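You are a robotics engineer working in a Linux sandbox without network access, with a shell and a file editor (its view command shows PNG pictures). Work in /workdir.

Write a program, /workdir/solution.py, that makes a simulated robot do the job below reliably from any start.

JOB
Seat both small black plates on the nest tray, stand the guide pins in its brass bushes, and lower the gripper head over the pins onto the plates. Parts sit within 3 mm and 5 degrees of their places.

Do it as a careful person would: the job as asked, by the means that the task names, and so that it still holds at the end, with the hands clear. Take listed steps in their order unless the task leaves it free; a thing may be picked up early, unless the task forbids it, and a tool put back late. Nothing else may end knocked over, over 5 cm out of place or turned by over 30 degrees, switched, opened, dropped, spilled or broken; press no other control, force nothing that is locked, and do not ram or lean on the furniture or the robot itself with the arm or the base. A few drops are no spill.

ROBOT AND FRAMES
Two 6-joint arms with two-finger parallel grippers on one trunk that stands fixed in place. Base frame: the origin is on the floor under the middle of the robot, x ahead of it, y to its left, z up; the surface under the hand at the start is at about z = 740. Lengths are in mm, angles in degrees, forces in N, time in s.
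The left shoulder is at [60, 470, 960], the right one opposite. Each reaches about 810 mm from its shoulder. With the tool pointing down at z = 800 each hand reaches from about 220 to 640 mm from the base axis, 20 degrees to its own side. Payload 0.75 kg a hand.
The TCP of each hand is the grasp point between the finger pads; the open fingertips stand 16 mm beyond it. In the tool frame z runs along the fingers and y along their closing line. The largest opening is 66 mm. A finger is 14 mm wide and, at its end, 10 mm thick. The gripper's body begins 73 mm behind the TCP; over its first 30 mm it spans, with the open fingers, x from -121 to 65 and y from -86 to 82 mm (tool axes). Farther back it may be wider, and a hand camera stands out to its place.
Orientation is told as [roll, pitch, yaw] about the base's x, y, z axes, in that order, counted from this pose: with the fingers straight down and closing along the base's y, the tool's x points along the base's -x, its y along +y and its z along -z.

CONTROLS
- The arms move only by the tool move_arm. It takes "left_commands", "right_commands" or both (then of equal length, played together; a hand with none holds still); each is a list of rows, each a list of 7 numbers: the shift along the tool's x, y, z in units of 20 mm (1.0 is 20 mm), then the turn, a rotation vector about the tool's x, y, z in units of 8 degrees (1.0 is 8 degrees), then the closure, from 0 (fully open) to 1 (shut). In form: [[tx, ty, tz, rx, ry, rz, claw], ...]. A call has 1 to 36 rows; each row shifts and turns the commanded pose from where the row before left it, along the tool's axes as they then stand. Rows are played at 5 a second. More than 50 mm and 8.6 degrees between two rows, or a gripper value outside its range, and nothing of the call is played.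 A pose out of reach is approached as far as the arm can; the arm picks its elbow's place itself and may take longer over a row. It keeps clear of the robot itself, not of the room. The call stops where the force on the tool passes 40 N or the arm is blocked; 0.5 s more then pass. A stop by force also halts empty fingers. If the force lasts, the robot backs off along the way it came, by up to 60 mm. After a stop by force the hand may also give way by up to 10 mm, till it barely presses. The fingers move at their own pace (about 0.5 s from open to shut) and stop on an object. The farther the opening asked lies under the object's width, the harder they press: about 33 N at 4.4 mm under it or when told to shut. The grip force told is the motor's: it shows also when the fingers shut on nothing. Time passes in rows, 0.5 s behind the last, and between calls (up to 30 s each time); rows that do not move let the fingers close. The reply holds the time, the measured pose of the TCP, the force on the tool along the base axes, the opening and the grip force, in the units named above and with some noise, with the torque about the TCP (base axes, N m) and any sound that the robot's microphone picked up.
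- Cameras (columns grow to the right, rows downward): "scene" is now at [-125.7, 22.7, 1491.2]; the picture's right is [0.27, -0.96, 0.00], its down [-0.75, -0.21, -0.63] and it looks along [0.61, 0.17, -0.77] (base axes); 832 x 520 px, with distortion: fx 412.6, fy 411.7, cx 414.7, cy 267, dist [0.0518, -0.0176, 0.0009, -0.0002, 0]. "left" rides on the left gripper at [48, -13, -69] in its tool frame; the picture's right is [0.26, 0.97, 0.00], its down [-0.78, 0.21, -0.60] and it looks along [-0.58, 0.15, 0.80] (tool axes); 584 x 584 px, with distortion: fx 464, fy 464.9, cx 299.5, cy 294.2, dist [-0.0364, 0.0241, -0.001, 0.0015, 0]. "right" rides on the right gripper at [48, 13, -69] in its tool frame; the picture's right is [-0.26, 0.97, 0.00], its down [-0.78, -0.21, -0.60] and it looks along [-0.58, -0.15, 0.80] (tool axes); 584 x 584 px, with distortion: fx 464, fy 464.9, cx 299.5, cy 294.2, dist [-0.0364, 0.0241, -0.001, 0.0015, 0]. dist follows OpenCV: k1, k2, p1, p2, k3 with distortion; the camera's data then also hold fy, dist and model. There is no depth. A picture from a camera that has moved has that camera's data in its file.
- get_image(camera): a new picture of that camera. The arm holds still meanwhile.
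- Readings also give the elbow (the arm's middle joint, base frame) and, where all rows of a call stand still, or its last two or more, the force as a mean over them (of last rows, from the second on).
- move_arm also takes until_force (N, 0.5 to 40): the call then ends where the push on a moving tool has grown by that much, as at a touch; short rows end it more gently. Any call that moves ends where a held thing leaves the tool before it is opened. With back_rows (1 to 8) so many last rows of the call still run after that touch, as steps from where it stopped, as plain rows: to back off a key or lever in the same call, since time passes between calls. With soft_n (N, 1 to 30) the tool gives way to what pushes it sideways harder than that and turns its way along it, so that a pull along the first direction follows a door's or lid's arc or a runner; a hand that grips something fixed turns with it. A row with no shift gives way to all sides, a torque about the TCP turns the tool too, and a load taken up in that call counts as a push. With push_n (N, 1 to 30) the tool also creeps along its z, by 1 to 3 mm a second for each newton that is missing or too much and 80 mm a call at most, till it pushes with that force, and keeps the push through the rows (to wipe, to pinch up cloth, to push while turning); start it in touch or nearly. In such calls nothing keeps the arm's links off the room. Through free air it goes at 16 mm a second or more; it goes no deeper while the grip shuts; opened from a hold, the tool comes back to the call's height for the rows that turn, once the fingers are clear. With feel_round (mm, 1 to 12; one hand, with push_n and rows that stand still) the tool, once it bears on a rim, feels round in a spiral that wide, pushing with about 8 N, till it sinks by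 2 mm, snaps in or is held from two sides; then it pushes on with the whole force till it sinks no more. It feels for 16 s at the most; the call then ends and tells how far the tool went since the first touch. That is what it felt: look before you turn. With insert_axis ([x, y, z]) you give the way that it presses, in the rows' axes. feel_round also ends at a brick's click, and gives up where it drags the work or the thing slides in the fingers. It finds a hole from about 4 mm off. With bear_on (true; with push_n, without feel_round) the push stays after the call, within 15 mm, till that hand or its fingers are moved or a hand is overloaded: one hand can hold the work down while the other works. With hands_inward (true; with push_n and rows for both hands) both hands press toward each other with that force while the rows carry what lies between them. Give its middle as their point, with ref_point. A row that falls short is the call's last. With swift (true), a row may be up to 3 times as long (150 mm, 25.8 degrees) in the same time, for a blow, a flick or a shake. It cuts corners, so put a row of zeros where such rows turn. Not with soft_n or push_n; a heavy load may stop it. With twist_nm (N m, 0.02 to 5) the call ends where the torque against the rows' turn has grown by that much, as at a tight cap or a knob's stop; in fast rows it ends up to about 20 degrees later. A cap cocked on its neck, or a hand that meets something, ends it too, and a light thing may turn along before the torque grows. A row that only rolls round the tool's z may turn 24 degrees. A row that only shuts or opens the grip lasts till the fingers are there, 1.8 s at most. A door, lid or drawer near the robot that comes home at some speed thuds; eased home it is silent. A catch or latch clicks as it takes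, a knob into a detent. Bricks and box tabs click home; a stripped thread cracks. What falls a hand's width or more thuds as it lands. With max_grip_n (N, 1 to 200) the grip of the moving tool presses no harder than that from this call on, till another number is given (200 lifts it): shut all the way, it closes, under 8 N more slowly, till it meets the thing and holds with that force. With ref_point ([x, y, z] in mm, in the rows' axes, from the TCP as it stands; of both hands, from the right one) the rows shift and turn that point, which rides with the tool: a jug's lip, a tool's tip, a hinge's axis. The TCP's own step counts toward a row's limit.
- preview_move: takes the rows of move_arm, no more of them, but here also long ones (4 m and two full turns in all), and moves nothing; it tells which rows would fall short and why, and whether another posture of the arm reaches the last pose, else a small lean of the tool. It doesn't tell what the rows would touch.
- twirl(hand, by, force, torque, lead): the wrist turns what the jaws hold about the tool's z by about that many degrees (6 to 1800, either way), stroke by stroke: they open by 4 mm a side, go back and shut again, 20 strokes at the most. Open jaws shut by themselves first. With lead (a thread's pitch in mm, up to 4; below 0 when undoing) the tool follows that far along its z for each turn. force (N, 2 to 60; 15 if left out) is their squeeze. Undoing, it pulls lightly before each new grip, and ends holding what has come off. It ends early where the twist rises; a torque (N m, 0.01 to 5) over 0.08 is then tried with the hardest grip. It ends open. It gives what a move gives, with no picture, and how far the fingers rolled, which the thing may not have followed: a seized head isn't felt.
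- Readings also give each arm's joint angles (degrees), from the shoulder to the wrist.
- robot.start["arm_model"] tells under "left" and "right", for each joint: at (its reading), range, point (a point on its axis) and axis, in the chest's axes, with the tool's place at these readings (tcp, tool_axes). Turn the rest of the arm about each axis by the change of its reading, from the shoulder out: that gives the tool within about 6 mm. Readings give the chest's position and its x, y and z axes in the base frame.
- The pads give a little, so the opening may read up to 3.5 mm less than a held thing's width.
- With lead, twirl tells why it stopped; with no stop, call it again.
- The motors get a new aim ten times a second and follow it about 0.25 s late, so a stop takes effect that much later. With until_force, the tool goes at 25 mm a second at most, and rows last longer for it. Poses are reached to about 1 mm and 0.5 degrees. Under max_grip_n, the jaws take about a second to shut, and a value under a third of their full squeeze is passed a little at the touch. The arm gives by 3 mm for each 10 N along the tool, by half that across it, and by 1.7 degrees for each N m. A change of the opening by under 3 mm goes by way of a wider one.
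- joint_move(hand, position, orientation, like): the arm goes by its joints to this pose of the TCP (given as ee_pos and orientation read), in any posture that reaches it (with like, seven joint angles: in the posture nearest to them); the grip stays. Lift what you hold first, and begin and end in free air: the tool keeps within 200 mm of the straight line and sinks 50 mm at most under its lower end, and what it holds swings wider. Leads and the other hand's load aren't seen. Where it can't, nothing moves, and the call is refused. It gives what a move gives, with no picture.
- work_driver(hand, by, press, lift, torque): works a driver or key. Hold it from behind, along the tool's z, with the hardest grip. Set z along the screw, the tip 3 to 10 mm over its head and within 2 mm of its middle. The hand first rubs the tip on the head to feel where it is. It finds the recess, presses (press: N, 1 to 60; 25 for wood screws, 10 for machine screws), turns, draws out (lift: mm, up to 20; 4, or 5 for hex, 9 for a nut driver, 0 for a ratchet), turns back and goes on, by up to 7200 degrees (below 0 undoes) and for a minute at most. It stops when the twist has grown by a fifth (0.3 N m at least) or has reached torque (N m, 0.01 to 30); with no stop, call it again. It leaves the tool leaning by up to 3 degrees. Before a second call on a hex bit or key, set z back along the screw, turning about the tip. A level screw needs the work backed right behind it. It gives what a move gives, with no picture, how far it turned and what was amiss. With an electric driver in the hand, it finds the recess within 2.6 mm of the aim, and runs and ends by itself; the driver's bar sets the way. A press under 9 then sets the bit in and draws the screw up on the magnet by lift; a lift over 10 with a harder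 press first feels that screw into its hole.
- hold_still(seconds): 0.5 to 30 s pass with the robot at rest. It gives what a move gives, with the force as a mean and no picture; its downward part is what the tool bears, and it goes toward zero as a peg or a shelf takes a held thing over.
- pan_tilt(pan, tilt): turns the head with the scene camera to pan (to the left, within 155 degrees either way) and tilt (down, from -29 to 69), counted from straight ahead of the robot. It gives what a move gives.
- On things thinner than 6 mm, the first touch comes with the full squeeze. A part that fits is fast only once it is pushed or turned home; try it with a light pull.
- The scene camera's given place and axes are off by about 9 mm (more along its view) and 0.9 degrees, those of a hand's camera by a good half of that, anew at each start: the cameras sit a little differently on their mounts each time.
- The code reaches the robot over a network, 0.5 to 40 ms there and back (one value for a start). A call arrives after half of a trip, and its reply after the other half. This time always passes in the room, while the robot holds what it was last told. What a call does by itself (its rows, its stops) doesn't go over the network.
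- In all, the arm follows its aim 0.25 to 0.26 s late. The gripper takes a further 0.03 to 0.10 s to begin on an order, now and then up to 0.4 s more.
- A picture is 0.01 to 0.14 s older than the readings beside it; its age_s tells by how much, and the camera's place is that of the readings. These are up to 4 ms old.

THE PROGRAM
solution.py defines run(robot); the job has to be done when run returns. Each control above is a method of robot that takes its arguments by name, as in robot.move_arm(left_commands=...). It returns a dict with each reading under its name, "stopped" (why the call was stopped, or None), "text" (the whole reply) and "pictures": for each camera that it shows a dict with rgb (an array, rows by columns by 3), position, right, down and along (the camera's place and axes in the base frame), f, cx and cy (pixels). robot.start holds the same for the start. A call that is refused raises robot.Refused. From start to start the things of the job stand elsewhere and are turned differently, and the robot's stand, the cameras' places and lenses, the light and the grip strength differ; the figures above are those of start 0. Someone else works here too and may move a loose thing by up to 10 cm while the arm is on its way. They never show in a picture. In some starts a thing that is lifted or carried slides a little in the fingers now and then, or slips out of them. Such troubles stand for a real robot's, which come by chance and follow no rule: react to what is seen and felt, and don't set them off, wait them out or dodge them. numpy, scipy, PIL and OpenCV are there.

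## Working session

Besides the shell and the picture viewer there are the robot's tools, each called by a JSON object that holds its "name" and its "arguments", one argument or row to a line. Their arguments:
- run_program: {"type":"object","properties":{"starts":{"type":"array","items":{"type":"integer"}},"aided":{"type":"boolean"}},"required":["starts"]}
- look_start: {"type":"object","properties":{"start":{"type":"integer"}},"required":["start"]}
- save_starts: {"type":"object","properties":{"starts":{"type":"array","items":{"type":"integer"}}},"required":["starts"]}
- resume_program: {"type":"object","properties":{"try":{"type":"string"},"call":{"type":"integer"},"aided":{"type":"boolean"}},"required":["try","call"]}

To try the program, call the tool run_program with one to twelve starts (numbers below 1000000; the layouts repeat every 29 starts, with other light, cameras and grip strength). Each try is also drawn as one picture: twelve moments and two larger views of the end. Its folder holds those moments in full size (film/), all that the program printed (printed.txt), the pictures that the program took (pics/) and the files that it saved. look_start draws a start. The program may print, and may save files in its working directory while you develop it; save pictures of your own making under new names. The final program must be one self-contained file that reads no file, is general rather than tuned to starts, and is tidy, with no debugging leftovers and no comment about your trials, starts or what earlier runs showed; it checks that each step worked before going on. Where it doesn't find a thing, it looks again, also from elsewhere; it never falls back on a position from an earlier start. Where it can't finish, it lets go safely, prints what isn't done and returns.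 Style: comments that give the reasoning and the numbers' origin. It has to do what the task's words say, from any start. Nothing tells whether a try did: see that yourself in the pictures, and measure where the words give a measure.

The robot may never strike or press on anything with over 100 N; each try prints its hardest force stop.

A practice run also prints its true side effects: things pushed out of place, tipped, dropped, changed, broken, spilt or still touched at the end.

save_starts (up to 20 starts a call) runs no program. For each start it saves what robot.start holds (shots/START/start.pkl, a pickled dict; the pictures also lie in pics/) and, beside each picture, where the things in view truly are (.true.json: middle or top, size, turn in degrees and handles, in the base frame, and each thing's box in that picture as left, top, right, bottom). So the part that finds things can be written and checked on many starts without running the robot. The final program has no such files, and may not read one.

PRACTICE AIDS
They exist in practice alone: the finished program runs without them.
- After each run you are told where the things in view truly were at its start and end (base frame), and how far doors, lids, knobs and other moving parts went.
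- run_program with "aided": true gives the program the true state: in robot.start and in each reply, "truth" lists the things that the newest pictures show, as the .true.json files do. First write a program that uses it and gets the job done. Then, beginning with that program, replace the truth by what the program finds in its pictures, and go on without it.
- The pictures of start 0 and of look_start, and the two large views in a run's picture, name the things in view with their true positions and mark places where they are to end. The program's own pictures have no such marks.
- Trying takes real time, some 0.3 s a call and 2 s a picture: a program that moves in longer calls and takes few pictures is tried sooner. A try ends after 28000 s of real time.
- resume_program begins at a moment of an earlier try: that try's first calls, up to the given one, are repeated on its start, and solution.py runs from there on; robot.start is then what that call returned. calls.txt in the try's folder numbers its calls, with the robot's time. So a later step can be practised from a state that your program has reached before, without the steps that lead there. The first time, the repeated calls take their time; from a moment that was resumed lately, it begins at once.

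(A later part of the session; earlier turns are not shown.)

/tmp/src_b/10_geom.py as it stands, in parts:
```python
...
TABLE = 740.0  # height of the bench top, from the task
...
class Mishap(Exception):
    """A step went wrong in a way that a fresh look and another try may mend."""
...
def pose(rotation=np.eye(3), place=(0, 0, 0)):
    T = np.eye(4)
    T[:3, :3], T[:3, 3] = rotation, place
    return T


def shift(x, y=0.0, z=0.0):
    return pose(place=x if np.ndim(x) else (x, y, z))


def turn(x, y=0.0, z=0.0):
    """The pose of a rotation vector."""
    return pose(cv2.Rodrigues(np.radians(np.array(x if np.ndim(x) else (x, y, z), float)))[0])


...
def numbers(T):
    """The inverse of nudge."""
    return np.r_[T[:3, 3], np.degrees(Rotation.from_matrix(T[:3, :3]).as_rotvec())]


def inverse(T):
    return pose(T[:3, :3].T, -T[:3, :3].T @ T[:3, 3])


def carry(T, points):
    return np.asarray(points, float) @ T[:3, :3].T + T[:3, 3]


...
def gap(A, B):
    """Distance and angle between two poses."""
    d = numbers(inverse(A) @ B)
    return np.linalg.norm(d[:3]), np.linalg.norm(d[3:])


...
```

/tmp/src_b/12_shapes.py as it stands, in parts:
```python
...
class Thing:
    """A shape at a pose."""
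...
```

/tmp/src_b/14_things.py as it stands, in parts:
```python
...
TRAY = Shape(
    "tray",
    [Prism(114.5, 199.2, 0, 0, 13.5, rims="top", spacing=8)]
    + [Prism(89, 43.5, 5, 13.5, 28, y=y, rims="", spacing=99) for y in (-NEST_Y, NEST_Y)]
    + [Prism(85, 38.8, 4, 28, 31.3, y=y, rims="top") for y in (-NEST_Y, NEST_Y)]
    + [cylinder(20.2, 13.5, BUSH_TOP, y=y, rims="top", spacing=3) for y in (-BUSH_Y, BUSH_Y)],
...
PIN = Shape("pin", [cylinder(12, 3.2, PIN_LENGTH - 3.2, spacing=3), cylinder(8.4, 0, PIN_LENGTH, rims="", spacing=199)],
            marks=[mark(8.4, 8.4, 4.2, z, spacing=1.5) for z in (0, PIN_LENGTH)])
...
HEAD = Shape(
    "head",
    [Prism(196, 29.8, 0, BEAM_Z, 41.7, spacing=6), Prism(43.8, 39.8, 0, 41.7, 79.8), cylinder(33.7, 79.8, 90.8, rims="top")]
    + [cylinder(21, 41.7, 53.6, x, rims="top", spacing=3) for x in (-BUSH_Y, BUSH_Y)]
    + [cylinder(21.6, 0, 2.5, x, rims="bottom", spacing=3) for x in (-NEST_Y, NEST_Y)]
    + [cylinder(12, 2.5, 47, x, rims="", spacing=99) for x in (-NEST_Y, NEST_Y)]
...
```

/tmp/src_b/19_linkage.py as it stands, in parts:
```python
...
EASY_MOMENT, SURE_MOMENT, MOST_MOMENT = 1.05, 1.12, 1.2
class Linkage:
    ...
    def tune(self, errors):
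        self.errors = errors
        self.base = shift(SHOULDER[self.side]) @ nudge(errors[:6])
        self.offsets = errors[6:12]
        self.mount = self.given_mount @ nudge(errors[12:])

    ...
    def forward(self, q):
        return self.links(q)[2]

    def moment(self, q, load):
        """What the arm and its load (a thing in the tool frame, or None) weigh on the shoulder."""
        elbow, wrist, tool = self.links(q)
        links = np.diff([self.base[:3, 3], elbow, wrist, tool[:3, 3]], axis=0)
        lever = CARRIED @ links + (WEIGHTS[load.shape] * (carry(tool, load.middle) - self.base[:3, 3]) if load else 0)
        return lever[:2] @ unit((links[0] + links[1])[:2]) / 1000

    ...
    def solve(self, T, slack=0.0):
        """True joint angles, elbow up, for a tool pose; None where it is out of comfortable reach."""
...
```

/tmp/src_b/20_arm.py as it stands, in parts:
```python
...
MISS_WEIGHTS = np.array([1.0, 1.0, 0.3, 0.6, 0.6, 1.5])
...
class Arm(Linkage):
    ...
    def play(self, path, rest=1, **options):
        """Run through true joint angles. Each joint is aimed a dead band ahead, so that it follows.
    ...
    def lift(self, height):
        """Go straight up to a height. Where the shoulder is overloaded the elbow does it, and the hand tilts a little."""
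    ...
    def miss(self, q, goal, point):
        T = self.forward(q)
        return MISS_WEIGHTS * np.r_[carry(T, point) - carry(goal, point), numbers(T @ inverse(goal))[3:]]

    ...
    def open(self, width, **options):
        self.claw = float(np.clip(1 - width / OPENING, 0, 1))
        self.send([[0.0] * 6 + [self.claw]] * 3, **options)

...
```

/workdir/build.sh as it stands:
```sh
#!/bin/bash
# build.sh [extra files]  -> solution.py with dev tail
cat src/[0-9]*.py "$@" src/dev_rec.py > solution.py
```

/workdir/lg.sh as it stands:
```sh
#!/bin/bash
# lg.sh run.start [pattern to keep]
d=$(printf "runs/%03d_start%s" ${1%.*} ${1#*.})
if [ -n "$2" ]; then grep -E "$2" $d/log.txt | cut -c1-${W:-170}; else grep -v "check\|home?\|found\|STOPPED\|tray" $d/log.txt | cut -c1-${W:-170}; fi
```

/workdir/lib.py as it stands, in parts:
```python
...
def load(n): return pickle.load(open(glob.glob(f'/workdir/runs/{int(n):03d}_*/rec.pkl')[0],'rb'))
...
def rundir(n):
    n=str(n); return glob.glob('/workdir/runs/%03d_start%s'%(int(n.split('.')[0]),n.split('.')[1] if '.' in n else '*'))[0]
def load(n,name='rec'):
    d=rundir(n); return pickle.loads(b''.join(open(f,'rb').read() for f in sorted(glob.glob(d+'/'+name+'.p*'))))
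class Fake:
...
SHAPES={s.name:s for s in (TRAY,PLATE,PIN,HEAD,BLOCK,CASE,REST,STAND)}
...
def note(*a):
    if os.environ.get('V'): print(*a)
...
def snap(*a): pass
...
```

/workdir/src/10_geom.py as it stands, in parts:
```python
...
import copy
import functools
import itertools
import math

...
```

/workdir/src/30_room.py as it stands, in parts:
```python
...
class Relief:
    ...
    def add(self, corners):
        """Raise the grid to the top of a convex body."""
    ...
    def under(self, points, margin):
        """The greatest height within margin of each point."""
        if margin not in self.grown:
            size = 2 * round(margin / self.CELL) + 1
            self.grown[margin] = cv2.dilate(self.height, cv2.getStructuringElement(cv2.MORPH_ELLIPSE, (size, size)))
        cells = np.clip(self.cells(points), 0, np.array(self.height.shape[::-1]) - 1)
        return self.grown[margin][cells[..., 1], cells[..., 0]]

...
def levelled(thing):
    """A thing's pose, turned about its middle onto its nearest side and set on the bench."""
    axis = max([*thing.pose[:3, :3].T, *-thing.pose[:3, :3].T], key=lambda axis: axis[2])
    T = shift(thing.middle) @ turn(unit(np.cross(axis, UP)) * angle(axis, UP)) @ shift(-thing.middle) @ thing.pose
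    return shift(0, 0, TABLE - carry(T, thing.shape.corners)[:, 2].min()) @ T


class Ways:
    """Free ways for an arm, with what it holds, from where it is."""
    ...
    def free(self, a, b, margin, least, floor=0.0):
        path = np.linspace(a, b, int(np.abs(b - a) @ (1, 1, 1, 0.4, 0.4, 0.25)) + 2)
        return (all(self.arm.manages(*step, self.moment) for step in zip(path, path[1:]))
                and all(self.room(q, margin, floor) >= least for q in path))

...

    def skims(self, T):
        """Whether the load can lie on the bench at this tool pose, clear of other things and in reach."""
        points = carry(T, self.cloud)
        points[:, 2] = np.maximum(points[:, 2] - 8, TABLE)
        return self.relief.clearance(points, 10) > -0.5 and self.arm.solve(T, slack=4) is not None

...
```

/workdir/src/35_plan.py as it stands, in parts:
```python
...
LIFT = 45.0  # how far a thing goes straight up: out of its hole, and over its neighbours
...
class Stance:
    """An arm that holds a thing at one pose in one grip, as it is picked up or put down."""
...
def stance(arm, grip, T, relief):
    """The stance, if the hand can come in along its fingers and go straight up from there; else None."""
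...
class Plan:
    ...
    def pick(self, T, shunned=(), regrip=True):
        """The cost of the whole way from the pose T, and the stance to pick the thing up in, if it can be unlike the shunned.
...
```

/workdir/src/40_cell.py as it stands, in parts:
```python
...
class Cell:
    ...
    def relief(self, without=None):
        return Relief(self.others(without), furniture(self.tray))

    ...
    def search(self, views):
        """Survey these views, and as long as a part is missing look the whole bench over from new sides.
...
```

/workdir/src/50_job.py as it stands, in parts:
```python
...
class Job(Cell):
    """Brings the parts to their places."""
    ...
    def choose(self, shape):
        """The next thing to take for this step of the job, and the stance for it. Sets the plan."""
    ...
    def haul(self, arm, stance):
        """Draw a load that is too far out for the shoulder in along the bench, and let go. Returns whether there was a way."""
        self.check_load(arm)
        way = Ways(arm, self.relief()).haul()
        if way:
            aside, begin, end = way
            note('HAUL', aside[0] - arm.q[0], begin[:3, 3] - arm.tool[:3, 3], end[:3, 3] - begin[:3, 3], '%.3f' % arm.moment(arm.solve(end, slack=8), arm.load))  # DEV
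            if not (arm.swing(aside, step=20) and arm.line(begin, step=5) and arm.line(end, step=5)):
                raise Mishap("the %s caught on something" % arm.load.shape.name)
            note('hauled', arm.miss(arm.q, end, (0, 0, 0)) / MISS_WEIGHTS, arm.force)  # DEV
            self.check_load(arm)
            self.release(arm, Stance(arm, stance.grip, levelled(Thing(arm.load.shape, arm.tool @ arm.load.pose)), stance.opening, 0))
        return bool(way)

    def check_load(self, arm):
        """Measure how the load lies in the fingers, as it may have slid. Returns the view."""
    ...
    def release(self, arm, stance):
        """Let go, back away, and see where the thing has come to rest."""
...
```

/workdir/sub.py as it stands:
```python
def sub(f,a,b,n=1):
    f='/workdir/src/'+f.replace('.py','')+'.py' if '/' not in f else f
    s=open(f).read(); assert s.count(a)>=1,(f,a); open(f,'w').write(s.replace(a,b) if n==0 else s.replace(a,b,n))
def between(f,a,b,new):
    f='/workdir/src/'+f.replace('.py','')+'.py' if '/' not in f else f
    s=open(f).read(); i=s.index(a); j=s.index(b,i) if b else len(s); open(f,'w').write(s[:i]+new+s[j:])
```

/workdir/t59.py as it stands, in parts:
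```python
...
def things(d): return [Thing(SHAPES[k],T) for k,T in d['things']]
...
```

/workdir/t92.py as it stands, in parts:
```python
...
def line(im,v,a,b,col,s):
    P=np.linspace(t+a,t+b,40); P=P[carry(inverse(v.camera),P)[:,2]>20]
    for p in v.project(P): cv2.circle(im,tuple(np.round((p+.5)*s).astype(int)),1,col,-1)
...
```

```bash
cd /workdir && cp -r src /tmp/src_c && cat > /tmp/e.py <<'E'
from sub import *
between('30_room','    def skims(self, T):',None,'''    def skimming(self, T):
        """What it costs to leave the load on the bench at this tool pose, and how many points touch or come near things."""
        q, points = self.arm.solve(T, slack=4), carry(T, self.cloud)
        if q is None:
            return np.inf, np.inf, np.inf
        heights = np.maximum(points[:, 2] - 8, TABLE) + 0.5
        touching, near = ((self.relief.under(points, margin) > heights).sum() for margin in (4, 12))
        return max(self.arm.moment(q, self.arm.load), EASY_MOMENT - 0.03) + 0.06 * bool(touching) + 0.02 * bool(near), touching, near

    def haul(self):
        """The best way to draw the load in along the bench, or None if none eases the shoulder.

        It is the joint angles to swing aside to, and the tool's poses from there on: the cheapest path over a grid
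        of shifts and turns. The load may slide away from what it touches at the outset, but meets nothing else.
        """
        arm, grid = self.arm, np.array([8.0, 8.0, 5.0])
        middle = carry(arm.tool, arm.load.middle)
        level = levelled(Thing(arm.load.shape, arm.tool @ arm.load.pose)) @ inverse(arm.load.pose)

        def tool(node):
            x, y, yaw = grid * node
            return shift(middle + (x, y, 0)) @ turn(0, 0, yaw) @ shift(-middle) @ level

        judged = functools.cache(lambda node: self.skimming(tool(node)))
        frontier, passed = [], set()
        for swing in range(-24, 25, 3):
            moved = arm.forward(arm.q + (swing, 0, 0, 0, 0, 0)) @ inverse(arm.tool)
            node = tuple(np.round(np.r_[(carry(moved, middle) - middle)[:2], numbers(moved)[5]] / grid))
            if not swing or not judged(node)[1] and self.free(arm.q, arm.q + (swing, 0, 0, 0, 0, 0), 8, 6):
                heapq.heappush(frontier, (abs(swing) / 1000, swing, [node]))
        least, best = judged((0, 0, 0))[0] - 0.03, None
        while frontier and frontier[0][0] + EASY_MOMENT - 0.03 < least and len(passed) < 8000:
            cost, swing, path = heapq.heappop(frontier)
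            if path[-1] in passed:
                continue
            passed.add(path[-1])
            leaving, touching, _ = judged(path[-1])
            if cost + leaving < least:
                least, best = cost + leaving, (arm.q + (swing, 0, 0, 0, 0, 0), [tool(node) for node in path])
            for step in itertools.product((-1, 0, 1), repeat=3):
                node = tuple(np.add(path[-1], step))
                if node not in passed and judged(node)[1] <= touching < np.inf:
                    price = math.hypot(*step) * (1 + min(judged(node)[2], 40) / 20) / 500
                    heapq.heappush(frontier, (cost + price, swing, path + [node]))
        return best
''')
sub('10_geom','import functools\n','import functools\nimport heapq\n')
between('50_job','            aside, begin, end = way','            self.check_load(arm)\n            self.release','''            aside, path = way
            begin, end = path[0], path[-1]  # DEV
            note('HAUL', aside[0] - arm.q[0], begin[:3, 3] - arm.tool[:3, 3], numbers(end @ inverse(begin))[5], end[:3, 3] - begin[:3, 3], '%.3f' % arm.moment(arm.solve(end, slack=8), arm.load))  # DEV
            if not (arm.swing(aside, step=20) and arm.line(path[0], step=5) and arm.play([arm.solve(T, slack=4) for T in path])):
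                raise Mishap("the %s caught on something" % arm.load.shape.name)
            note('hauled', arm.miss(arm.q, end, (0, 0, 0)) / MISS_WEIGHTS, arm.force)  # DEV
''')
E
PYTHONPATH=. python /tmp/e.py; cat > t94.py <<'E'
from lib import *
import time
START=load('41.57')[0][2]
def state2(n,call):
    job=Job(Fake(START)); tp,A=pickle.load(open(rundir(n)+'/cal.pkl','rb'))
    for s,a in job.arms.items(): a.tune(A[s])
    S=pickle.load(open(rundir(n)+'/snap.pkl','rb')); c,tp,TH=[s for s in S if s[0]<=call][-1]
    job.tray=Thing(TRAY,tp); job.things=[Thing(SHAPES[k],T) for k,T in TH]; return job
def headcall(n):
    import re
    return int(re.search(r'\[(\d+)\] PLAN head',open(rundir(n)+'/log.txt').read()).group(1))
if __name__=='__main__':
  I=[]
  for n in sys.argv[1:]:
    job=state2(n,headcall(n)); thing,st=job.choose(HEAD); arm=st.arm
    job.things.remove(thing); arm.reading=arm.solve(st.pose@st.grip.pose)-arm.offsets; arm.width=st.grip.width; arm.load=Thing(HEAD,inverse(st.grip.pose))
    R=job.relief(); im=cv2.applyColorMap(np.clip((R.height-TABLE)*3,0,255).astype('u1'),cv2.COLORMAP_VIRIDIS); im=cv2.resize(im,None,fx=2,fy=2,interpolation=cv2.INTER_NEAREST)
    m0=arm.moment(arm.q,arm.load); q0=arm.q; T0=arm.tool
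    for up in (0,45,72):
        arm.reading=arm.solve(shift(0,0,up)@T0,slack=20)-arm.offsets
        t=time.time(); way=Ways(arm,R).haul(); t=time.time()-t
        if way: break
    print(n,'grip',round(st.grip.width),'m %.3f'%m0,'up',up,'t %.1f'%t,way and (way[0][0]-q0[0],len(way[1]),'%.3f'%arm.moment(arm.solve(way[1][-1],slack=4),arm.load),[int(Ways(arm,R).skimming(T)[1]) for T in way[1][:8]]))
    for T,col in [(T0,(255,255,255))]+([(way[1][len(way[1])//3],(0,160,255)),(way[1][-1],(0,0,255))] if way else []):
        for s in HEAD.solids: cv2.polylines(im,[cv2.convexHull(np.round(carry(T@arm.load.pose,s.corners)[:,:2]-R.LOW).astype('i4'))],True,col,1)
    if way:
        for T in way[1]: cv2.circle(im,tuple(np.round(T[:2,3]-R.LOW).astype(int).tolist()),2,(255,0,255),-1)
        job.things.append(Thing(HEAD,way[1][-1]@arm.load.pose)); arm.load=None; thing,st=job.choose(HEAD); print('   next',round(st.grip.width),'%.1f'%job.plan.pick(thing.pose)[0],'m %.3f'%st.arm.moment(st.arm.solve(st.pose@st.grip.pose),st.grip.load))
    I.append(im[800-50:800+400,400:850][::-1].copy())
  grid(I,3)
E
python t94.py 41.57 41.39 34.9 24.8 24.12 26.14 27.22 30.18 26.17
```

```text
41.57 grip 22 m 1.280 up 0 t 2.2 (np.float64(-7.105427357601002e-15), 18, '1.015', [68, 64, 53, 36, 16, 7, 3, 2])
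   next 57 15.3 m 1.113
41.39 grip 20 m 1.253 up 0 t 2.7 (np.float64(7.105427357601002e-15), 16, '1.010', [85, 61, 39, 21, 8, 4, 0, 0])
   next 57 15.3 m 1.118
34.9 grip 24 m 1.319 up 0 t 5.2 (np.float64(0.0), 27, '1.020', [50, 43, 36, 32, 28, 21, 7, 0])
   next 57 16.3 m 1.188
24.8 grip 44 m 1.285 up 0 t 8.0 (np.float64(0.0), 23, '1.012', [0, 0, 0, 0, 0, 0, 0, 0])
   next 40 0.0 m 1.044
24.12 grip 40 m 1.267 up 0 t 7.6 (np.float64(3.552713678800501e-15), 18, '0.935', [66, 58, 56, 54, 50, 50, 50, 50])
   next 40 0.0 m 1.086
26.14 grip 44 m 1.210 up 0 t 7.5 (np.float64(7.105427357601002e-15), 9, '1.020', [0, 0, 0, 0, 0, 0, 0, 0])
   next 40 1.0 m 1.169
27.22 grip 44 m 1.279 up 0 t 15.0 (np.float64(-2.9999999999999964), 15, '1.013', [0, 0, 0, 0, 0, 0, 0, 0])
   next 40 1.1 m 1.181
30.18 grip 44 m 1.312 up 0 t 14.0 (np.float64(-1.4210854715202004e-14), 26, '1.008', [0, 0, 0, 0, 0, 0, 0, 0])
   next 40 0.0 m 1.024
26.17 grip 44 m 1.271 up 0 t 10.8 (np.float64(7.105427357601002e-15), 22, '1.014', [0, 0, 0, 0, 0, 0, 0, 0])
   next 40 0.0 m 1.028
```

View /workdir/v/a.png

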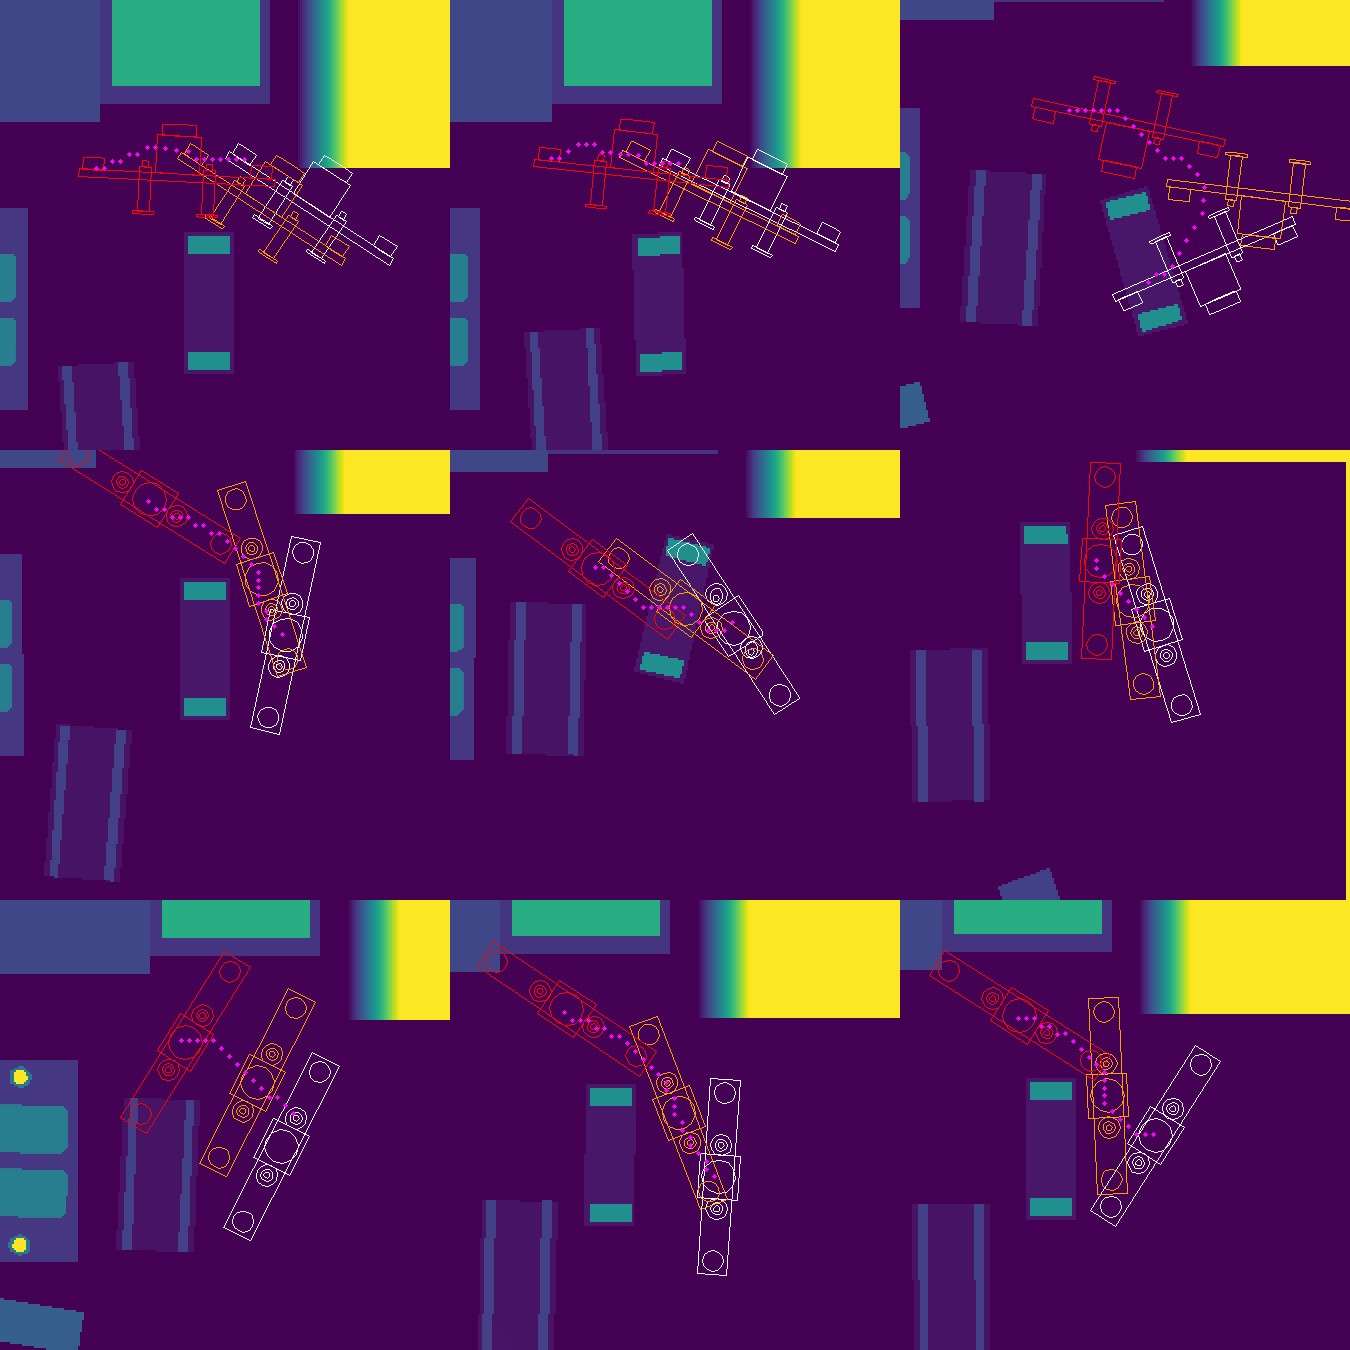

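```bash
cd /workdir && cat > /tmp/e.py <<'E'
from sub import *
between('30_room','    def skimming(self, T):','    def haul(self):','''    def skimming(self, T):
        """What it costs to leave the load on the bench at this tool pose, the points that touch things, and how many are near."""
        q, points = self.arm.solve(T, slack=4), carry(T, self.cloud)
        heights = np.maximum(points[:, 2] - 8, TABLE) + 0.5
        touching, near = (set(np.flatnonzero(self.relief.under(points, margin) > heights)) for margin in (4, 12))
        moment = np.inf if q is None else max(self.arm.moment(q, self.arm.load), EASY_MOMENT - 0.03)
        return moment + 0.06 * bool(touching) + 0.02 * bool(near), touching, len(near)

''')
sub('30_room','''                if node not in passed and judged(node)[1] <= touching < np.inf:''','''                if node not in passed and judged(node)[0] < np.inf and judged(node)[1] <= touching:''')
sub('30_room','''            if not swing or not judged(node)[1] and self.free(''','''            if judged(node)[0] < np.inf and (not swing or not judged(node)[1] and self.free(''')
sub('30_room','''(swing, 0, 0, 0, 0, 0), 8, 6):
                heapq''','''(swing, 0, 0, 0, 0, 0), 8, 6)):
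                heapq''')
E
PYTHONPATH=. python /tmp/e.py; sed -i 's/int(Ways(arm,R).skimming(T)\[1\])/len(Ways(arm,R).skimming(T)[1])/; s/(way\[0\]\[0\]-q0\[0\],/(round(way[0][0]-q0[0]),/' t94.py; python t94.py 41.57 41.39 34.9 24.12 30.13 35.24
```

```text
41.57 grip 22 m 1.280 up 0 t 1.7 (0, 19, '1.015', [68, 66, 57, 41, 23, 8, 2, 0])
   next 57 15.3 m 1.113
41.39 grip 20 m 1.253 up 0 t 2.0 (0, 16, '1.010', [85, 61, 39, 21, 8, 0, 0, 0])
   next 57 15.3 m 1.118
34.9 grip 24 m 1.319 up 45 t 3.6 (-9, 18, '1.020', [0, 0, 0, 0, 0, 0, 0, 0])
   next 57 16.3 m 1.188
24.12 grip 40 m 1.267 up 45 t 21.7 (21, 14, '1.068', [0, 0, 0, 0, 0, 0, 0, 0])
   next 40 1.0 m 1.171
30.13 grip 40 m 1.264 up 45 t 7.4 (-6, 12, '1.020', [0, 0, 0, 0, 0, 0, 0, 0])
   next 40 0.2 m 1.102
35.24 grip 44 m 1.204 up 0 t 12.4 (0, 8, '1.119', [1, 0, 0, 0, 0, 0, 0, 0])
   next 57 15.2 m 1.150
```

View /workdir/v/a.png

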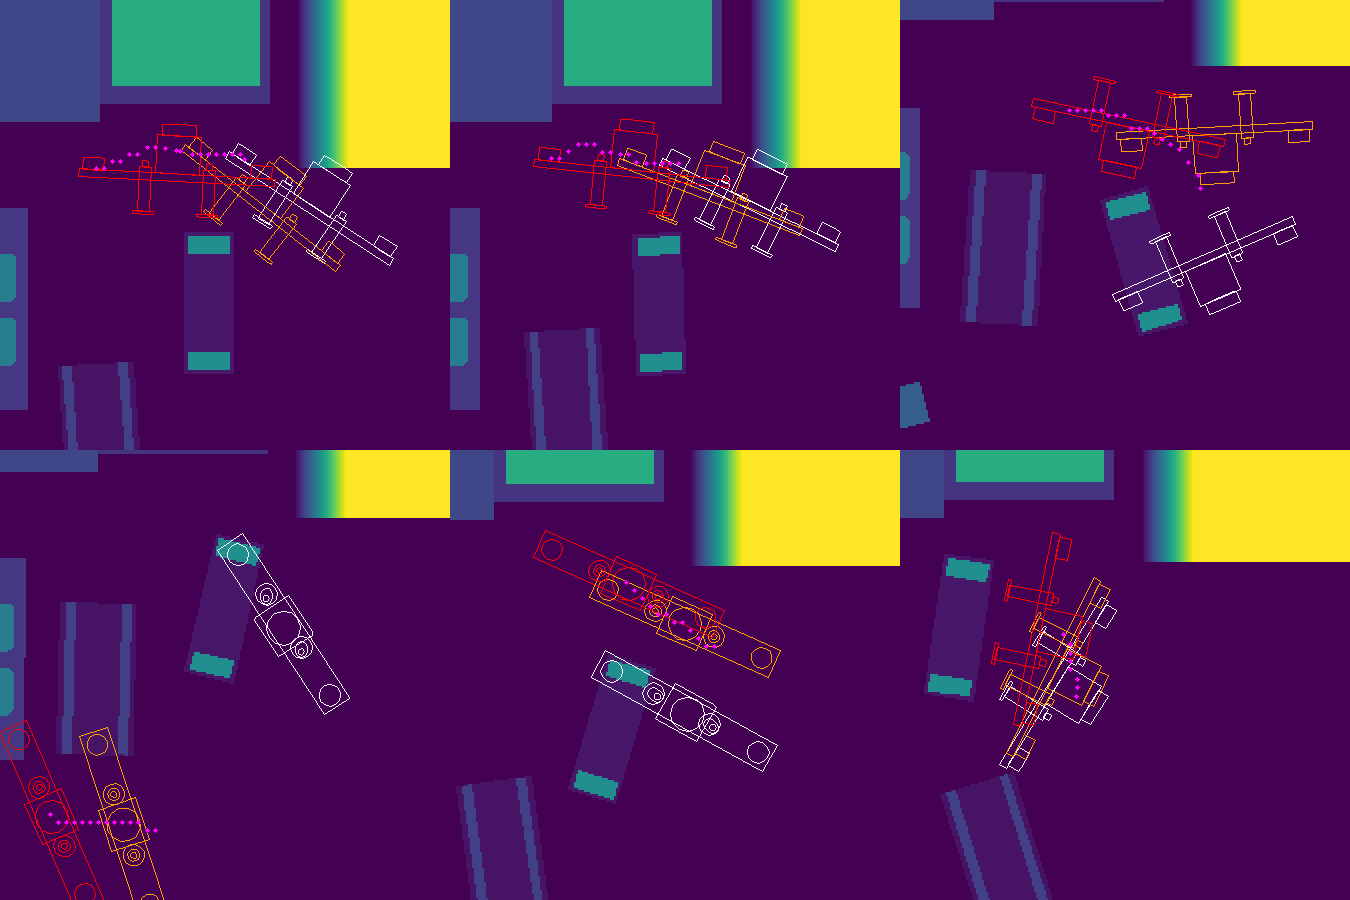

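```bash
cd /workdir && cat > /tmp/e.py <<'E'
from sub import *
between('30_room','            moved = arm.forward(arm.q + (swing','        least, best = judged','''            aside = arm.q + (swing, 0, 0, 0, 0, 0)
            moved = arm.forward(aside) @ inverse(arm.tool)
            node = tuple(np.round(np.r_[(carry(moved, middle) - middle)[:2], numbers(moved)[5]] / grid))
            lying = not swing and max(gap(level, arm.tool)) < 3.5
            if judged(node)[0] < np.inf and (lying or not judged(node)[1] and (not swing or self.free(arm.q, aside, 8, 6))):
                heapq.heappush(frontier, (abs(swing) / 1000, swing, [node]))
''')
between('50_job','''        height = arm.tool[2, 3]
        note('moment\'''','    def check_load','''        note('moment', '%.3f' % arm.moment(arm.q, arm.load))  # DEV
        height = arm.tool[2, 3]
        if arm.moment(arm.q, arm.load) > SURE_MOMENT + 0.03 and self.haul(arm):
            if grip.rough or arm.moment(arm.q, arm.load) > SURE_MOMENT:
                return self.release(arm, Stance(arm, grip, levelled(Thing(shape, arm.tool @ arm.load.pose)), stance.opening, 0))
            height = arm.tool[2, 3]
        arm.lift(max(height + (1.5 if shape is PIN else 1) * LIFT, arm.tool[2, 3]))

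    def haul(self, arm):
        """Draw a load that is too far out for the shoulder in along the bench. Returns whether there was a way.

        If the load is hemmed in, the elbow lifts it out first.
        """
        for height in arm.tool[2, 3] + np.array([0, LIFT, 1.6 * LIFT]):
            arm.lift(height)
            self.check_load(arm)
            way = Ways(arm, self.relief()).haul()
            if way:
                aside, path = way
                begin, end = path[0], path[-1]  # DEV
                note('HAUL', aside[0] - arm.q[0], begin[:3, 3] - arm.tool[:3, 3], numbers(end @ inverse(begin))[5], end[:3, 3] - begin[:3, 3], '%.3f' % arm.moment(arm.solve(end, slack=8), arm.load))  # DEV
                if not (arm.swing(aside, step=20) and arm.line(path[0], step=5) and arm.play([arm.solve(T, slack=4) for T in path])):
                    raise Mishap("the %s caught on something" % arm.load.shape.name)
                note('hauled', arm.miss(arm.q, end, (0, 0, 0)) / MISS_WEIGHTS, arm.force)  # DEV
                self.check_load(arm)
                return True
        return False

''')
E
PYTHONPATH=. python /tmp/e.py; sed -i 's/def haul(self, arm):/def haul(self, arm):/' src/50_job.py; python t94.py 41.57 34.9 24.12 30.13 | cut -c1-150; ./build.sh
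```

```text
41.57 grip 22 m 1.280 up 0 t 1.6 (0, 19, '1.015', [68, 66, 57, 41, 23, 8, 2, 0])
   next 57 15.3 m 1.113
34.9 grip 24 m 1.319 up 45 t 4.4 (-9, 18, '1.020', [0, 0, 0, 0, 0, 0, 0, 0])
   next 57 16.3 m 1.188
24.12 grip 40 m 1.267 up 45 t 23.8 (21, 14, '1.068', [0, 0, 0, 0, 0, 0, 0, 0])
   next 40 1.0 m 1.171
30.13 grip 40 m 1.264 up 45 t 7.8 (-6, 12, '1.020', [0, 0, 0, 0, 0, 0, 0, 0])
   next 40 0.2 m 1.102
```

{"name": "run_program", "arguments": {
  "starts": [57,39,9,12],
  "aided": true
}}

```text
start 57: the program ran to its end; ended at 1021 s after 444 calls; force stops 0; side effects: none; picture: runs/042_start57/film.png
truly, at the start (base frame, mm): small black plate middle [485.0, 78.0, 746.0], turned 161.0 degrees; guide pin middle [320.0, -143.0, 792.0], turned -53.0 degrees; small black plate middle [540.0, -43.0, 756.0], turned -23.0 degrees; guide pin middle [360.0, -113.0, 792.0], turned -53.0 degrees; gripper head middle [708.0, 197.0, 760.0], turned -33.0 degrees; pin block middle [340.0, -128.0, 752.0], turned -53.0 degrees; case middle [370.0, -255.0, 748.0], turned -87.0 degrees; ribbed rest middle [497.0, -41.0, 748.0], turned -86.0 degrees; nest tray middle [365.0, 90.0, 757.0], turned -90.0 degrees; case middle [490.0, -255.0, 748.0], turned -92.0 degrees; yellow plug middle [306.0, 301.0, 746.0], turned -90.0 degrees; brown mailer left inner wall middle [403.0, -389.0, 741.0], turned to -0.0 degrees (shut 90.0, open 0.0); blue plug middle [374.0, 301.0, 746.0], turned -90.0 degrees; brown mailer left wall top middle [403.0, -420.0, 741.0], turned to -0.0 degrees (shut 90.0, open 0.0); red plug middle [442.0, 301.0, 746.0], turned -90.0 degrees; parking stand middle [605.0, 95.0, 761.0], turned -90.0 degrees
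truly, at the end (base frame, mm): small black plate middle [363.0, 121.0, 772.0], turned 90.0 degrees; guide pin middle [364.0, 5.0, 801.0], turned -14.0 degrees; small black plate middle [364.0, 57.0, 772.0], turned 90.0 degrees; guide pin middle [364.0, 173.0, 801.0], turned 32.0 degrees; gripper head middle [364.0, 89.0, 821.0], turned -90.0 degrees; brown mailer front wall middle [329.0, -565.0, 741.0], turned to 0.0 degrees (shut 90.0, open 0.0); brown mailer left front ear middle [330.0, -465.0, 741.0], turned to -0.0 degrees (shut 90.0, open 0.0); brown mailer middle [403.0, -565.0, 741.0], turned -90.0 degrees; brown mailer left outer wall middle [403.0, -452.0, 741.0], turned to -0.0 degrees (shut 90.0, open 0.0); yellow plug middle [340.0, 391.0, 746.0], turned -90.0 degrees; brown mailer left wall top middle [403.0, -420.0, 741.0], turned to -0.0 degrees (shut 90.0, open 0.0); brown mailer right front ear middle [330.0, -665.0, 741.0], turned to -0.0 degrees (shut 90.0, open 0.0); blue plug middle [408.0, 391.0, 746.0], turned -90.0 degrees; brown mailer left inner wall middle [403.0, -389.0, 741.0], turned to -0.0 degrees (shut 90.0, open 0.0); brown mailer back wall middle [478.0, -565.0, 741.0], turned to -0.0 degrees (shut 90.0, open 0.0); brown mailer left back ear middle [476.0, -465.0, 741.0], turned to 0.0 degrees (shut 90.0, open 0.0)
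truly, parts that move: brown mailer left inner wall turns from 90 (shut) to 0 (open) degrees: -0 at the start, -0 to -0 on the way, -0 at the end; brown mailer left wall top turns from 90 (shut) to 0 (open) degrees: -0 at the start, -0 to -0 on the way, -0 at the end; brown mailer front wall turns from 90 (shut) to 0 (open) degrees: 0 at the start, 0 to 0 on the way, 0 at the end; brown mailer left front ear turns from 90 (shut) to 0 (open) degrees: -0 at the start, -0 to -0 on the way, -0 at the end; brown mailer left outer wall turns from 90 (shut) to 0 (open) degrees: -0 at the start, -0 to -0 on the way, -0 at the end; brown mailer right front ear turns from 90 (shut) to 0 (open) degrees: -0 at the start, -0 to -0 on the way, -0 at the end; brown mailer back wall turns from 90 (shut) to 0 (open) degrees: -0 at the start, -0 to -0 on the way, -0 at the end; brown mailer left back ear turns from 90 (shut) to 0 (open) degrees: 0 at the start, 0 to 0 on the way, 0 at the end
The plates are seated, the pins stand in the bushes, and the head rests on the plates.
calls 445 pics 71 cpu 289

start 39: the program ran to its end; ended at 1472 s after 590 calls; force stops 0; side effects: none; picture: runs/042_start39/film.png
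truly, at the start (base frame, mm): small black plate middle [472.0, -51.0, 754.0], turned -176.0 degrees; guide pin middle [315.0, -56.0, 792.0], turned -107.0 degrees; small black plate middle [590.0, -99.0, 744.0], turned -75.0 degrees; guide pin middle [363.0, -71.0, 792.0], turned -107.0 degrees; gripper head middle [696.0, 201.0, 760.0], turned -26.0 degrees; pin block middle [339.0, -64.0, 752.0], turned -107.0 degrees; nest tray middle [365.0, 90.0, 757.0], turned -90.0 degrees; case middle [370.0, -255.0, 748.0], turned -87.0 degrees; case middle [490.0, -255.0, 748.0], turned -92.0 degrees; ribbed rest middle [510.0, -7.0, 748.0], turned -86.0 degrees; yellow plug middle [306.0, 301.0, 746.0], turned -90.0 degrees; blue plug middle [374.0, 301.0, 746.0], turned -90.0 degrees; red plug middle [442.0, 301.0, 746.0], turned -90.0 degrees; brown mailer left inner wall middle [403.0, -389.0, 741.0], turned to -0.0 degrees (shut 90.0, open 0.0); parking stand middle [603.0, 95.0, 761.0], turned -88.0 degrees; brown mailer left wall top middle [403.0, -420.0, 741.0], turned to -0.0 degrees (shut 90.0, open 0.0)
truly, at the end (base frame, mm): small black plate middle [365.0, 58.0, 772.0], turned 90.0 degrees; guide pin middle [365.0, 174.0, 801.0], turned -89.0 degrees; small black plate middle [365.0, 122.0, 772.0], turned 90.0 degrees; guide pin middle [365.0, 6.0, 801.0], turned -32.0 degrees; gripper head middle [365.0, 90.0, 821.0], turned -90.0 degrees; brown mailer front wall middle [329.0, -565.0, 741.0], turned to 0.0 degrees (shut 90.0, open 0.0); brown mailer left front ear middle [330.0, -465.0, 741.0], turned to -0.0 degrees (shut 90.0, open 0.0); brown mailer middle [403.0, -565.0, 741.0], turned -90.0 degrees; brown mailer left outer wall middle [403.0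, -452.0, 741.0], turned to -0.0 degrees (shut 90.0, open 0.0); yellow plug middle [340.0, 391.0, 746.0], turned -90.0 degrees; brown mailer left wall top middle [403.0, -420.0, 741.0], turned to -0.0 degrees (shut 90.0, open 0.0); brown mailer right front ear middle [330.0, -665.0, 741.0], turned to -0.0 degrees (shut 90.0, open 0.0); blue plug middle [408.0, 391.0, 746.0], turned -90.0 degrees; brown mailer left inner wall middle [403.0, -389.0, 741.0], turned to -0.0 degrees (shut 90.0, open 0.0); brown mailer back wall middle [478.0, -565.0, 741.0], turned to -0.0 degrees (shut 90.0, open 0.0); brown mailer left back ear middle [476.0, -465.0, 741.0], turned to 0.0 degrees (shut 90.0, open 0.0)
truly, parts that move: brown mailer left inner wall turns from 90 (shut) to 0 (open) degrees: -0 at the start, -0 to -0 on the way, -0 at the end; brown mailer left wall top turns from 90 (shut) to 0 (open) degrees: -0 at the start, -0 to -0 on the way, -0 at the end; brown mailer front wall turns from 90 (shut) to 0 (open) degrees: 0 at the start, 0 to 0 on the way, 0 at the end; brown mailer left front ear turns from 90 (shut) to 0 (open) degrees: -0 at the start, -0 to -0 on the way, -0 at the end; brown mailer left outer wall turns from 90 (shut) to 0 (open) degrees: -0 at the start, -0 to -0 on the way, -0 at the end; brown mailer right front ear turns from 90 (shut) to 0 (open) degrees: -0 at the start, -0 to -0 on the way, -0 at the end; brown mailer back wall turns from 90 (shut) to 0 (open) degrees: -0 at the start, -0 to -0 on the way, -0 at the end; brown mailer left back ear turns from 90 (shut) to 0 (open) degrees: 0 at the start, 0 to 0 on the way, 0 at the end
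Trouble: the plate is no longer where it was.
Trouble: the right arm was stopped on its way: stopped in row 11 (right hand): the held thing left the tool; the commanded pose is now the measured one.
Trouble: the plate slipped out of the fingers.
Trouble: the left arm was stopped on its way: stopped in row 7 (left hand): the held thing left the tool; the commanded pose is now the measured one.
The plates are seated, the pins stand in the bushes, and the head rests on the plates.
calls 591 pics 120 cpu 595

start 9: the program ran to its end; ended at 751 s after 316 calls; force stops 0; side effects: none; picture: runs/042_start9/film.png
truly, at the start (base frame, mm): small black plate middle [509.0, 189.0, 760.0], turned -94.0 degrees; guide pin middle [353.0, -22.0, 792.0], turned -76.0 degrees; small black plate middle [520.0, 80.0, 755.0], turned -171.0 degrees; guide pin middle [402.0, -10.0, 792.0], turned -76.0 degrees; gripper head middle [710.0, 132.0, 760.0], turned -157.0 degrees; nest tray middle [365.0, 190.0, 757.0], turned -90.0 degrees; pin block middle [378.0, -16.0, 752.0], turned -76.0 degrees; blue plug middle [374.0, 401.0, 746.0], turned -90.0 degrees; yellow plug middle [306.0, 401.0, 746.0], turned -90.0 degrees; red plug middle [442.0, 401.0, 746.0], turned -90.0 degrees; case middle [370.0, -155.0, 748.0], turned -87.0 degrees; ribbed rest middle [506.0, 150.0, 748.0], turned -94.0 degrees; yellow plug middle [340.0, 491.0, 746.0], turned -90.0 degrees; blue plug middle [408.0, 491.0, 746.0], turned -90.0 degrees; case middle [490.0, -155.0, 748.0], turned -92.0 degrees; red plug middle [476.0, 491.0, 746.0], turned -90.0 degrees
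truly, at the end (base frame, mm): small black plate middle [365.0, 222.0, 772.0], turned -90.0 degrees; guide pin middle [365.0, 107.0, 801.0], turned -14.0 degrees; small black plate middle [365.0, 158.0, 772.0], turned -90.0 degrees; guide pin middle [365.0, 275.0, 801.0], turned 75.0 degrees; gripper head middle [365.0, 192.0, 821.0], turned 90.0 degrees; yellow plug middle [340.0, 491.0, 746.0], turned -90.0 degrees; brown mailer right front ear middle [330.0, -565.0, 741.0], turned to -0.0 degrees (shut 90.0, open 0.0); brown mailer front wall middle [329.0, -465.0, 741.0], turned to 0.0 degrees (shut 90.0, open 0.0); blue plug middle [408.0, 491.0, 746.0], turned -90.0 degrees; brown mailer middle [403.0, -465.0, 741.0], turned -90.0 degrees; brown mailer right outer wall middle [403.0, -578.0, 741.0], turned to -0.0 degrees (shut 90.0, open 0.0); brown mailer right wall top middle [403.0, -610.0, 741.0], turned to -0.0 degrees (shut 90.0, open 0.0); yellow plug middle [306.0, 401.0, 746.0], turned -90.0 degrees; blue plug middle [374.0, 401.0, 746.0], turned -90.0 degrees; red plug middle [476.0, 491.0, 746.0], turned -90.0 degrees; brown mailer right inner wall middle [403.0, -641.0, 741.0], turned to -0.0 degrees (shut 90.0, open 0.0)
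truly, parts that move: brown mailer right front ear turns from 90 (shut) to 0 (open) degrees: -0 at the start, -0 to -0 on the way, -0 at the end; brown mailer front wall turns from 90 (shut) to 0 (open) degrees: 0 at the start, 0 to 0 on the way, 0 at the end; brown mailer right outer wall turns from 90 (shut) to 0 (open) degrees: -0 at the start, -0 to -0 on the way, -0 at the end; brown mailer right wall top turns from 90 (shut) to 0 (open) degrees: -0 at the start, -0 to -0 on the way, -0 at the end; brown mailer right inner wall turns from 90 (shut) to 0 (open) degrees: -0 at the start, -0 to -0 on the way, -0 at the end; brown mailer right back ear turns from 90 (shut) to 0 (open) degrees: 0 at the start, 0 to 0 on the way, 0 at the end; brown mailer left front ear turns from 90 (shut) to 0 (open) degrees: -0 at the start, -0 to -0 on the way, -0 at the end; brown mailer back wall turns from 90 (shut) to 0 (open) degrees: -0 at the start, -0 to -0 on the way, -0 at the end
The plates are seated, the pins stand in the bushes, and the head rests on the plates.
calls 317 pics 64 cpu 221

start 12: the program ran to its end; ended at 671 s after 255 calls; force stops 0; side effects: none; picture: runs/042_start12/film.png
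truly, at the start (base frame, mm): small black plate middle [466.0, 229.0, 757.0], turned -5.0 degrees; guide pin middle [320.0, 29.0, 792.0], turned -111.0 degrees; small black plate middle [331.0, -86.0, 753.0], turned 39.0 degrees; guide pin middle [367.0, 11.0, 792.0], turned -111.0 degrees; gripper head middle [682.0, 225.0, 788.0], turned 123.0 degrees; red plug middle [442.0, 401.0, 746.0], turned -90.0 degrees; blue plug middle [374.0, 401.0, 746.0], turned -90.0 degrees; pin block middle [343.0, 20.0, 752.0], turned -111.0 degrees; yellow plug middle [306.0, 401.0, 746.0], turned -90.0 degrees; blue plug middle [408.0, 491.0, 746.0], turned -90.0 degrees; red plug middle [476.0, 491.0, 746.0], turned -90.0 degrees; case middle [355.0, -161.0, 748.0], turned -96.0 degrees; yellow plug middle [340.0, 491.0, 746.0], turned -90.0 degrees; nest tray middle [365.0, 190.0, 757.0], turned -90.0 degrees; ribbed rest middle [495.0, 171.0, 748.0], turned -91.0 degrees; parking stand middle [622.0, 241.0, 761.0], turned -103.0 degrees
truly, at the end (base frame, mm): small black plate middle [365.0, 222.0, 772.0], turned 90.0 degrees; guide pin middle [365.0, 105.0, 801.0], turned 90.0 degrees; small black plate middle [365.0, 158.0, 772.0], turned 90.0 degrees; guide pin middle [365.0, 273.0, 801.0], turned 77.0 degrees; gripper head middle [365.0, 188.0, 823.0], turned -90.0 degrees; yellow plug middle [340.0, 491.0, 746.0], turned -90.0 degrees; brown mailer right front ear middle [330.0, -565.0, 741.0], turned to -0.0 degrees (shut 90.0, open 0.0); brown mailer front wall middle [329.0, -465.0, 741.0], turned to 0.0 degrees (shut 90.0, open 0.0); blue plug middle [408.0, 491.0, 746.0], turned -90.0 degrees; brown mailer middle [403.0, -465.0, 741.0], turned -90.0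 degrees; brown mailer right outer wall middle [403.0, -578.0, 741.0], turned to -0.0 degrees (shut 90.0, open 0.0); yellow plug middle [306.0, 401.0, 746.0], turned -90.0 degrees; brown mailer right wall top middle [403.0, -610.0, 741.0], turned to -0.0 degrees (shut 90.0, open 0.0); blue plug middle [374.0, 401.0, 746.0], turned -90.0 degrees; brown mailer right inner wall middle [403.0, -641.0, 741.0], turned to -0.0 degrees (shut 90.0, open 0.0); red plug middle [476.0, 491.0, 746.0], turned -90.0 degrees
truly, parts that move: brown mailer right front ear turns from 90 (shut) to 0 (open) degrees: -0 at the start, -0 to -0 on the way, -0 at the end; brown mailer front wall turns from 90 (shut) to 0 (open) degrees: 0 at the start, 0 to 0 on the way, 0 at the end; brown mailer right outer wall turns from 90 (shut) to 0 (open) degrees: -0 at the start, -0 to -0 on the way, -0 at the end; brown mailer right wall top turns from 90 (shut) to 0 (open) degrees: -0 at the start, -0 to -0 on the way, -0 at the end; brown mailer right inner wall turns from 90 (shut) to 0 (open) degrees: -0 at the start, -0 to -0 on the way, -0 at the end; brown mailer left front ear turns from 90 (shut) to 0 (open) degrees: -0 at the start, -0 to -0 on the way, -0 at the end; brown mailer right back ear turns from 90 (shut) to 0 (open) degrees: 0 at the start, 0 to 0 on the way, 0 at the end; brown mailer back wall turns from 90 (shut) to 0 (open) degrees: -0 at the start, -0 to -0 on the way, -0 at the end
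The plates are seated, the pins stand in the bushes, and the head rests on the plates.
calls 256 pics 53 cpu 236
```

```bash
cd /workdir && W=170 ./lg.sh 42.12 "." | awk '/PLAN head/{f=1} f' | grep -v "home?\|found" | cut -c1-170| tail -32; python - <<'E'
from lib import *
L=load('42.12')
for c,(n,k,r) in enumerate(L):
    if n=='get_image' and c>235:
        print(c,[(t['name'][:5],t['centre'],t['yaw'],t['tilt']) for t in r['truth'] if t['name'] in('gripper head','guide pin')])
E
```

```text
[207] shut 39.60 [ 1.  -0.2  0.3] [-5.4  1.7  0.9]
[207] moment 1.269
[209] held 0.82 0.82 72 w 39.60 [ 0.3 -0.1  0.2 -0.1  0.3 -0.5] [683.4 224.2 785.8] ([683.0, 225.0, 788.0], 124.0, 5)
[213] held 0.75 0.75 72 w 39.60 [ 0.  -0.   0.   0.1  0.2  0.1] [678.2 228.2 832. ] ([677.0, 229.0, 834.0], 123.0, 11)
[213] HAUL 21.00 [-130.2 -205.1  -46.4] 5.00 [-104.1    8.     0. ] 1.074
[217] hauled [-0.1 -1.3  0.3  0.1 -0.4 -0.2] [ 5.2 -3.8 -7.8]
[219] held 0.78 0.78 72 w 39.60 [ 0.1  0.  -0.  -0.  -0.2 -0. ] [446.   27.1 786.2] ([445.0, 28.0, 786.0], 108.0, 1)
[222] held 0.79 0.79 72 w 39.60 [ 0.  -0.   0.   0.   0.1  0. ] [446.3  27.3 830.7] ([445.0, 28.0, 831.0], 108.0, 1)
[222] PUT True 0.00 57.60 [-0.   0.  81.4]
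[226] held 0.71 0.71 75 w 39.60 [-0.1  0.4  0.9  0.1  0.2  0.1] [365.8 189.  885.8] ([365.0, 189.0, 887.0], -90.0, 0)
[226] tray 0.62 8 [-0.2 -0.1  0.  -0.  -0.   0. ]
[232] near [ 0.1 -0.5 43.   0.1 -0.3 -0.2] [ 4.4 -5.  -5.1]
[233] STOPPED row 7 (left hand): the force on the tool changed by as much as w
[233]   sink [ 2.7 -2.4 26.4 -0.8 -0.8 -0.1] [ 0.7 -0.1 -0.2]
[234]   sink [-1.7  3.9 -0.9  0.7  0.4  0.2] [ 1.7 -0.9 -1.1]
[234] down [-1.7  3.9  5.1  0.7  0.4  0.2] [ 1.7 -0.9 -1.1]
[237] near [-0.3  0.4  6.   0.1  0.3  0.1] [-1.1  0.9 -5.2]
[238]   sink [ 0.2 -0.3  3.8 -0.1 -0.  -0.1] [-0.4  1.1  1.8]
[239]   sink [ 0.1 -0.6  3.9  0.3 -0.4 -0.4] [-3.3  2.5  7.3]
[239] down [ 0.1 -0.6  0.9  0.3 -0.4 -0.4] [-3.3  2.5  7.3]
[243] tray 0.90 44 [-0.2  0.  -0.6  0.   0.   0.1]
[243] after 0.78 153 [ 0.1 -2.   1.4] tilt 1.66 True ([365.0, 188.0, 823.0], -90.0, 2)
[253]   check case 0.92 0.92 84 [-1.3  0.3 -1.7  0.4  1.2 -0.1]
[253]   check case 0.50 0.94 102 [-2.   3.8 -2.5 -0.4 -0.1 -0.5]
[253]   check pin block 0.79 0.81 195 [ 0.   1.  -2.4  1.2  0.9 -0.1]
[253]   check rest 0.97 0.97 352 [ 0.4 -0.  -2.  -0.3 -0.1  0. ]
[253]   check stand 0.87 0.87 153 [ 0.1  0.2 -1.7 -0.1  0.3  0.1]
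[253]   check plate 0.81 0.85 297 [ 0.2  0.8 -1.1  3.2 -0.   0.1]
[253]   check plate 0.71 0.74 289 [ 0.5  0.5 -1.   0.1  2.  -0.1]
[253]   check pin 0.59 0.63 138 [-0.2 -0.4 -0.   1.3  0.6  0. ]
[253]   check pin 0.48 0.74 115 [ 1.3  0.6 -0.1  2.3 -0.9 -0. ]
[253]   check head 0.78 0.79 753 [ 3.   0.1  1.4 -0.3 -1.7 -0.1]
243 [('guide', [365.0, 105.0, 801.0], 90.0, 2), ('guide', [365.0, 273.0, 801.0], 77.0, 2), ('gripp', [365.0, 188.0, 823.0], -90.0, 2)]
247 [('guide', [365.0, 105.0, 801.0], 90.0, 2), ('guide', [365.0, 273.0, 801.0], 77.0, 2), ('gripp', [365.0, 188.0, 823.0], -90.0, 2)]
250 [('guide', [365.0, 105.0, 801.0], 90.0, 2), ('guide', [365.0, 273.0, 801.0], 77.0, 2), ('gripp', [365.0, 188.0, 823.0], -90.0, 2)]
253 [('guide', [365.0, 105.0, 801.0], 90.0, 2), ('guide', [365.0, 273.0, 801.0], 77.0, 2), ('gripp', [365.0, 188.0, 823.0], -90.0, 2)]
```

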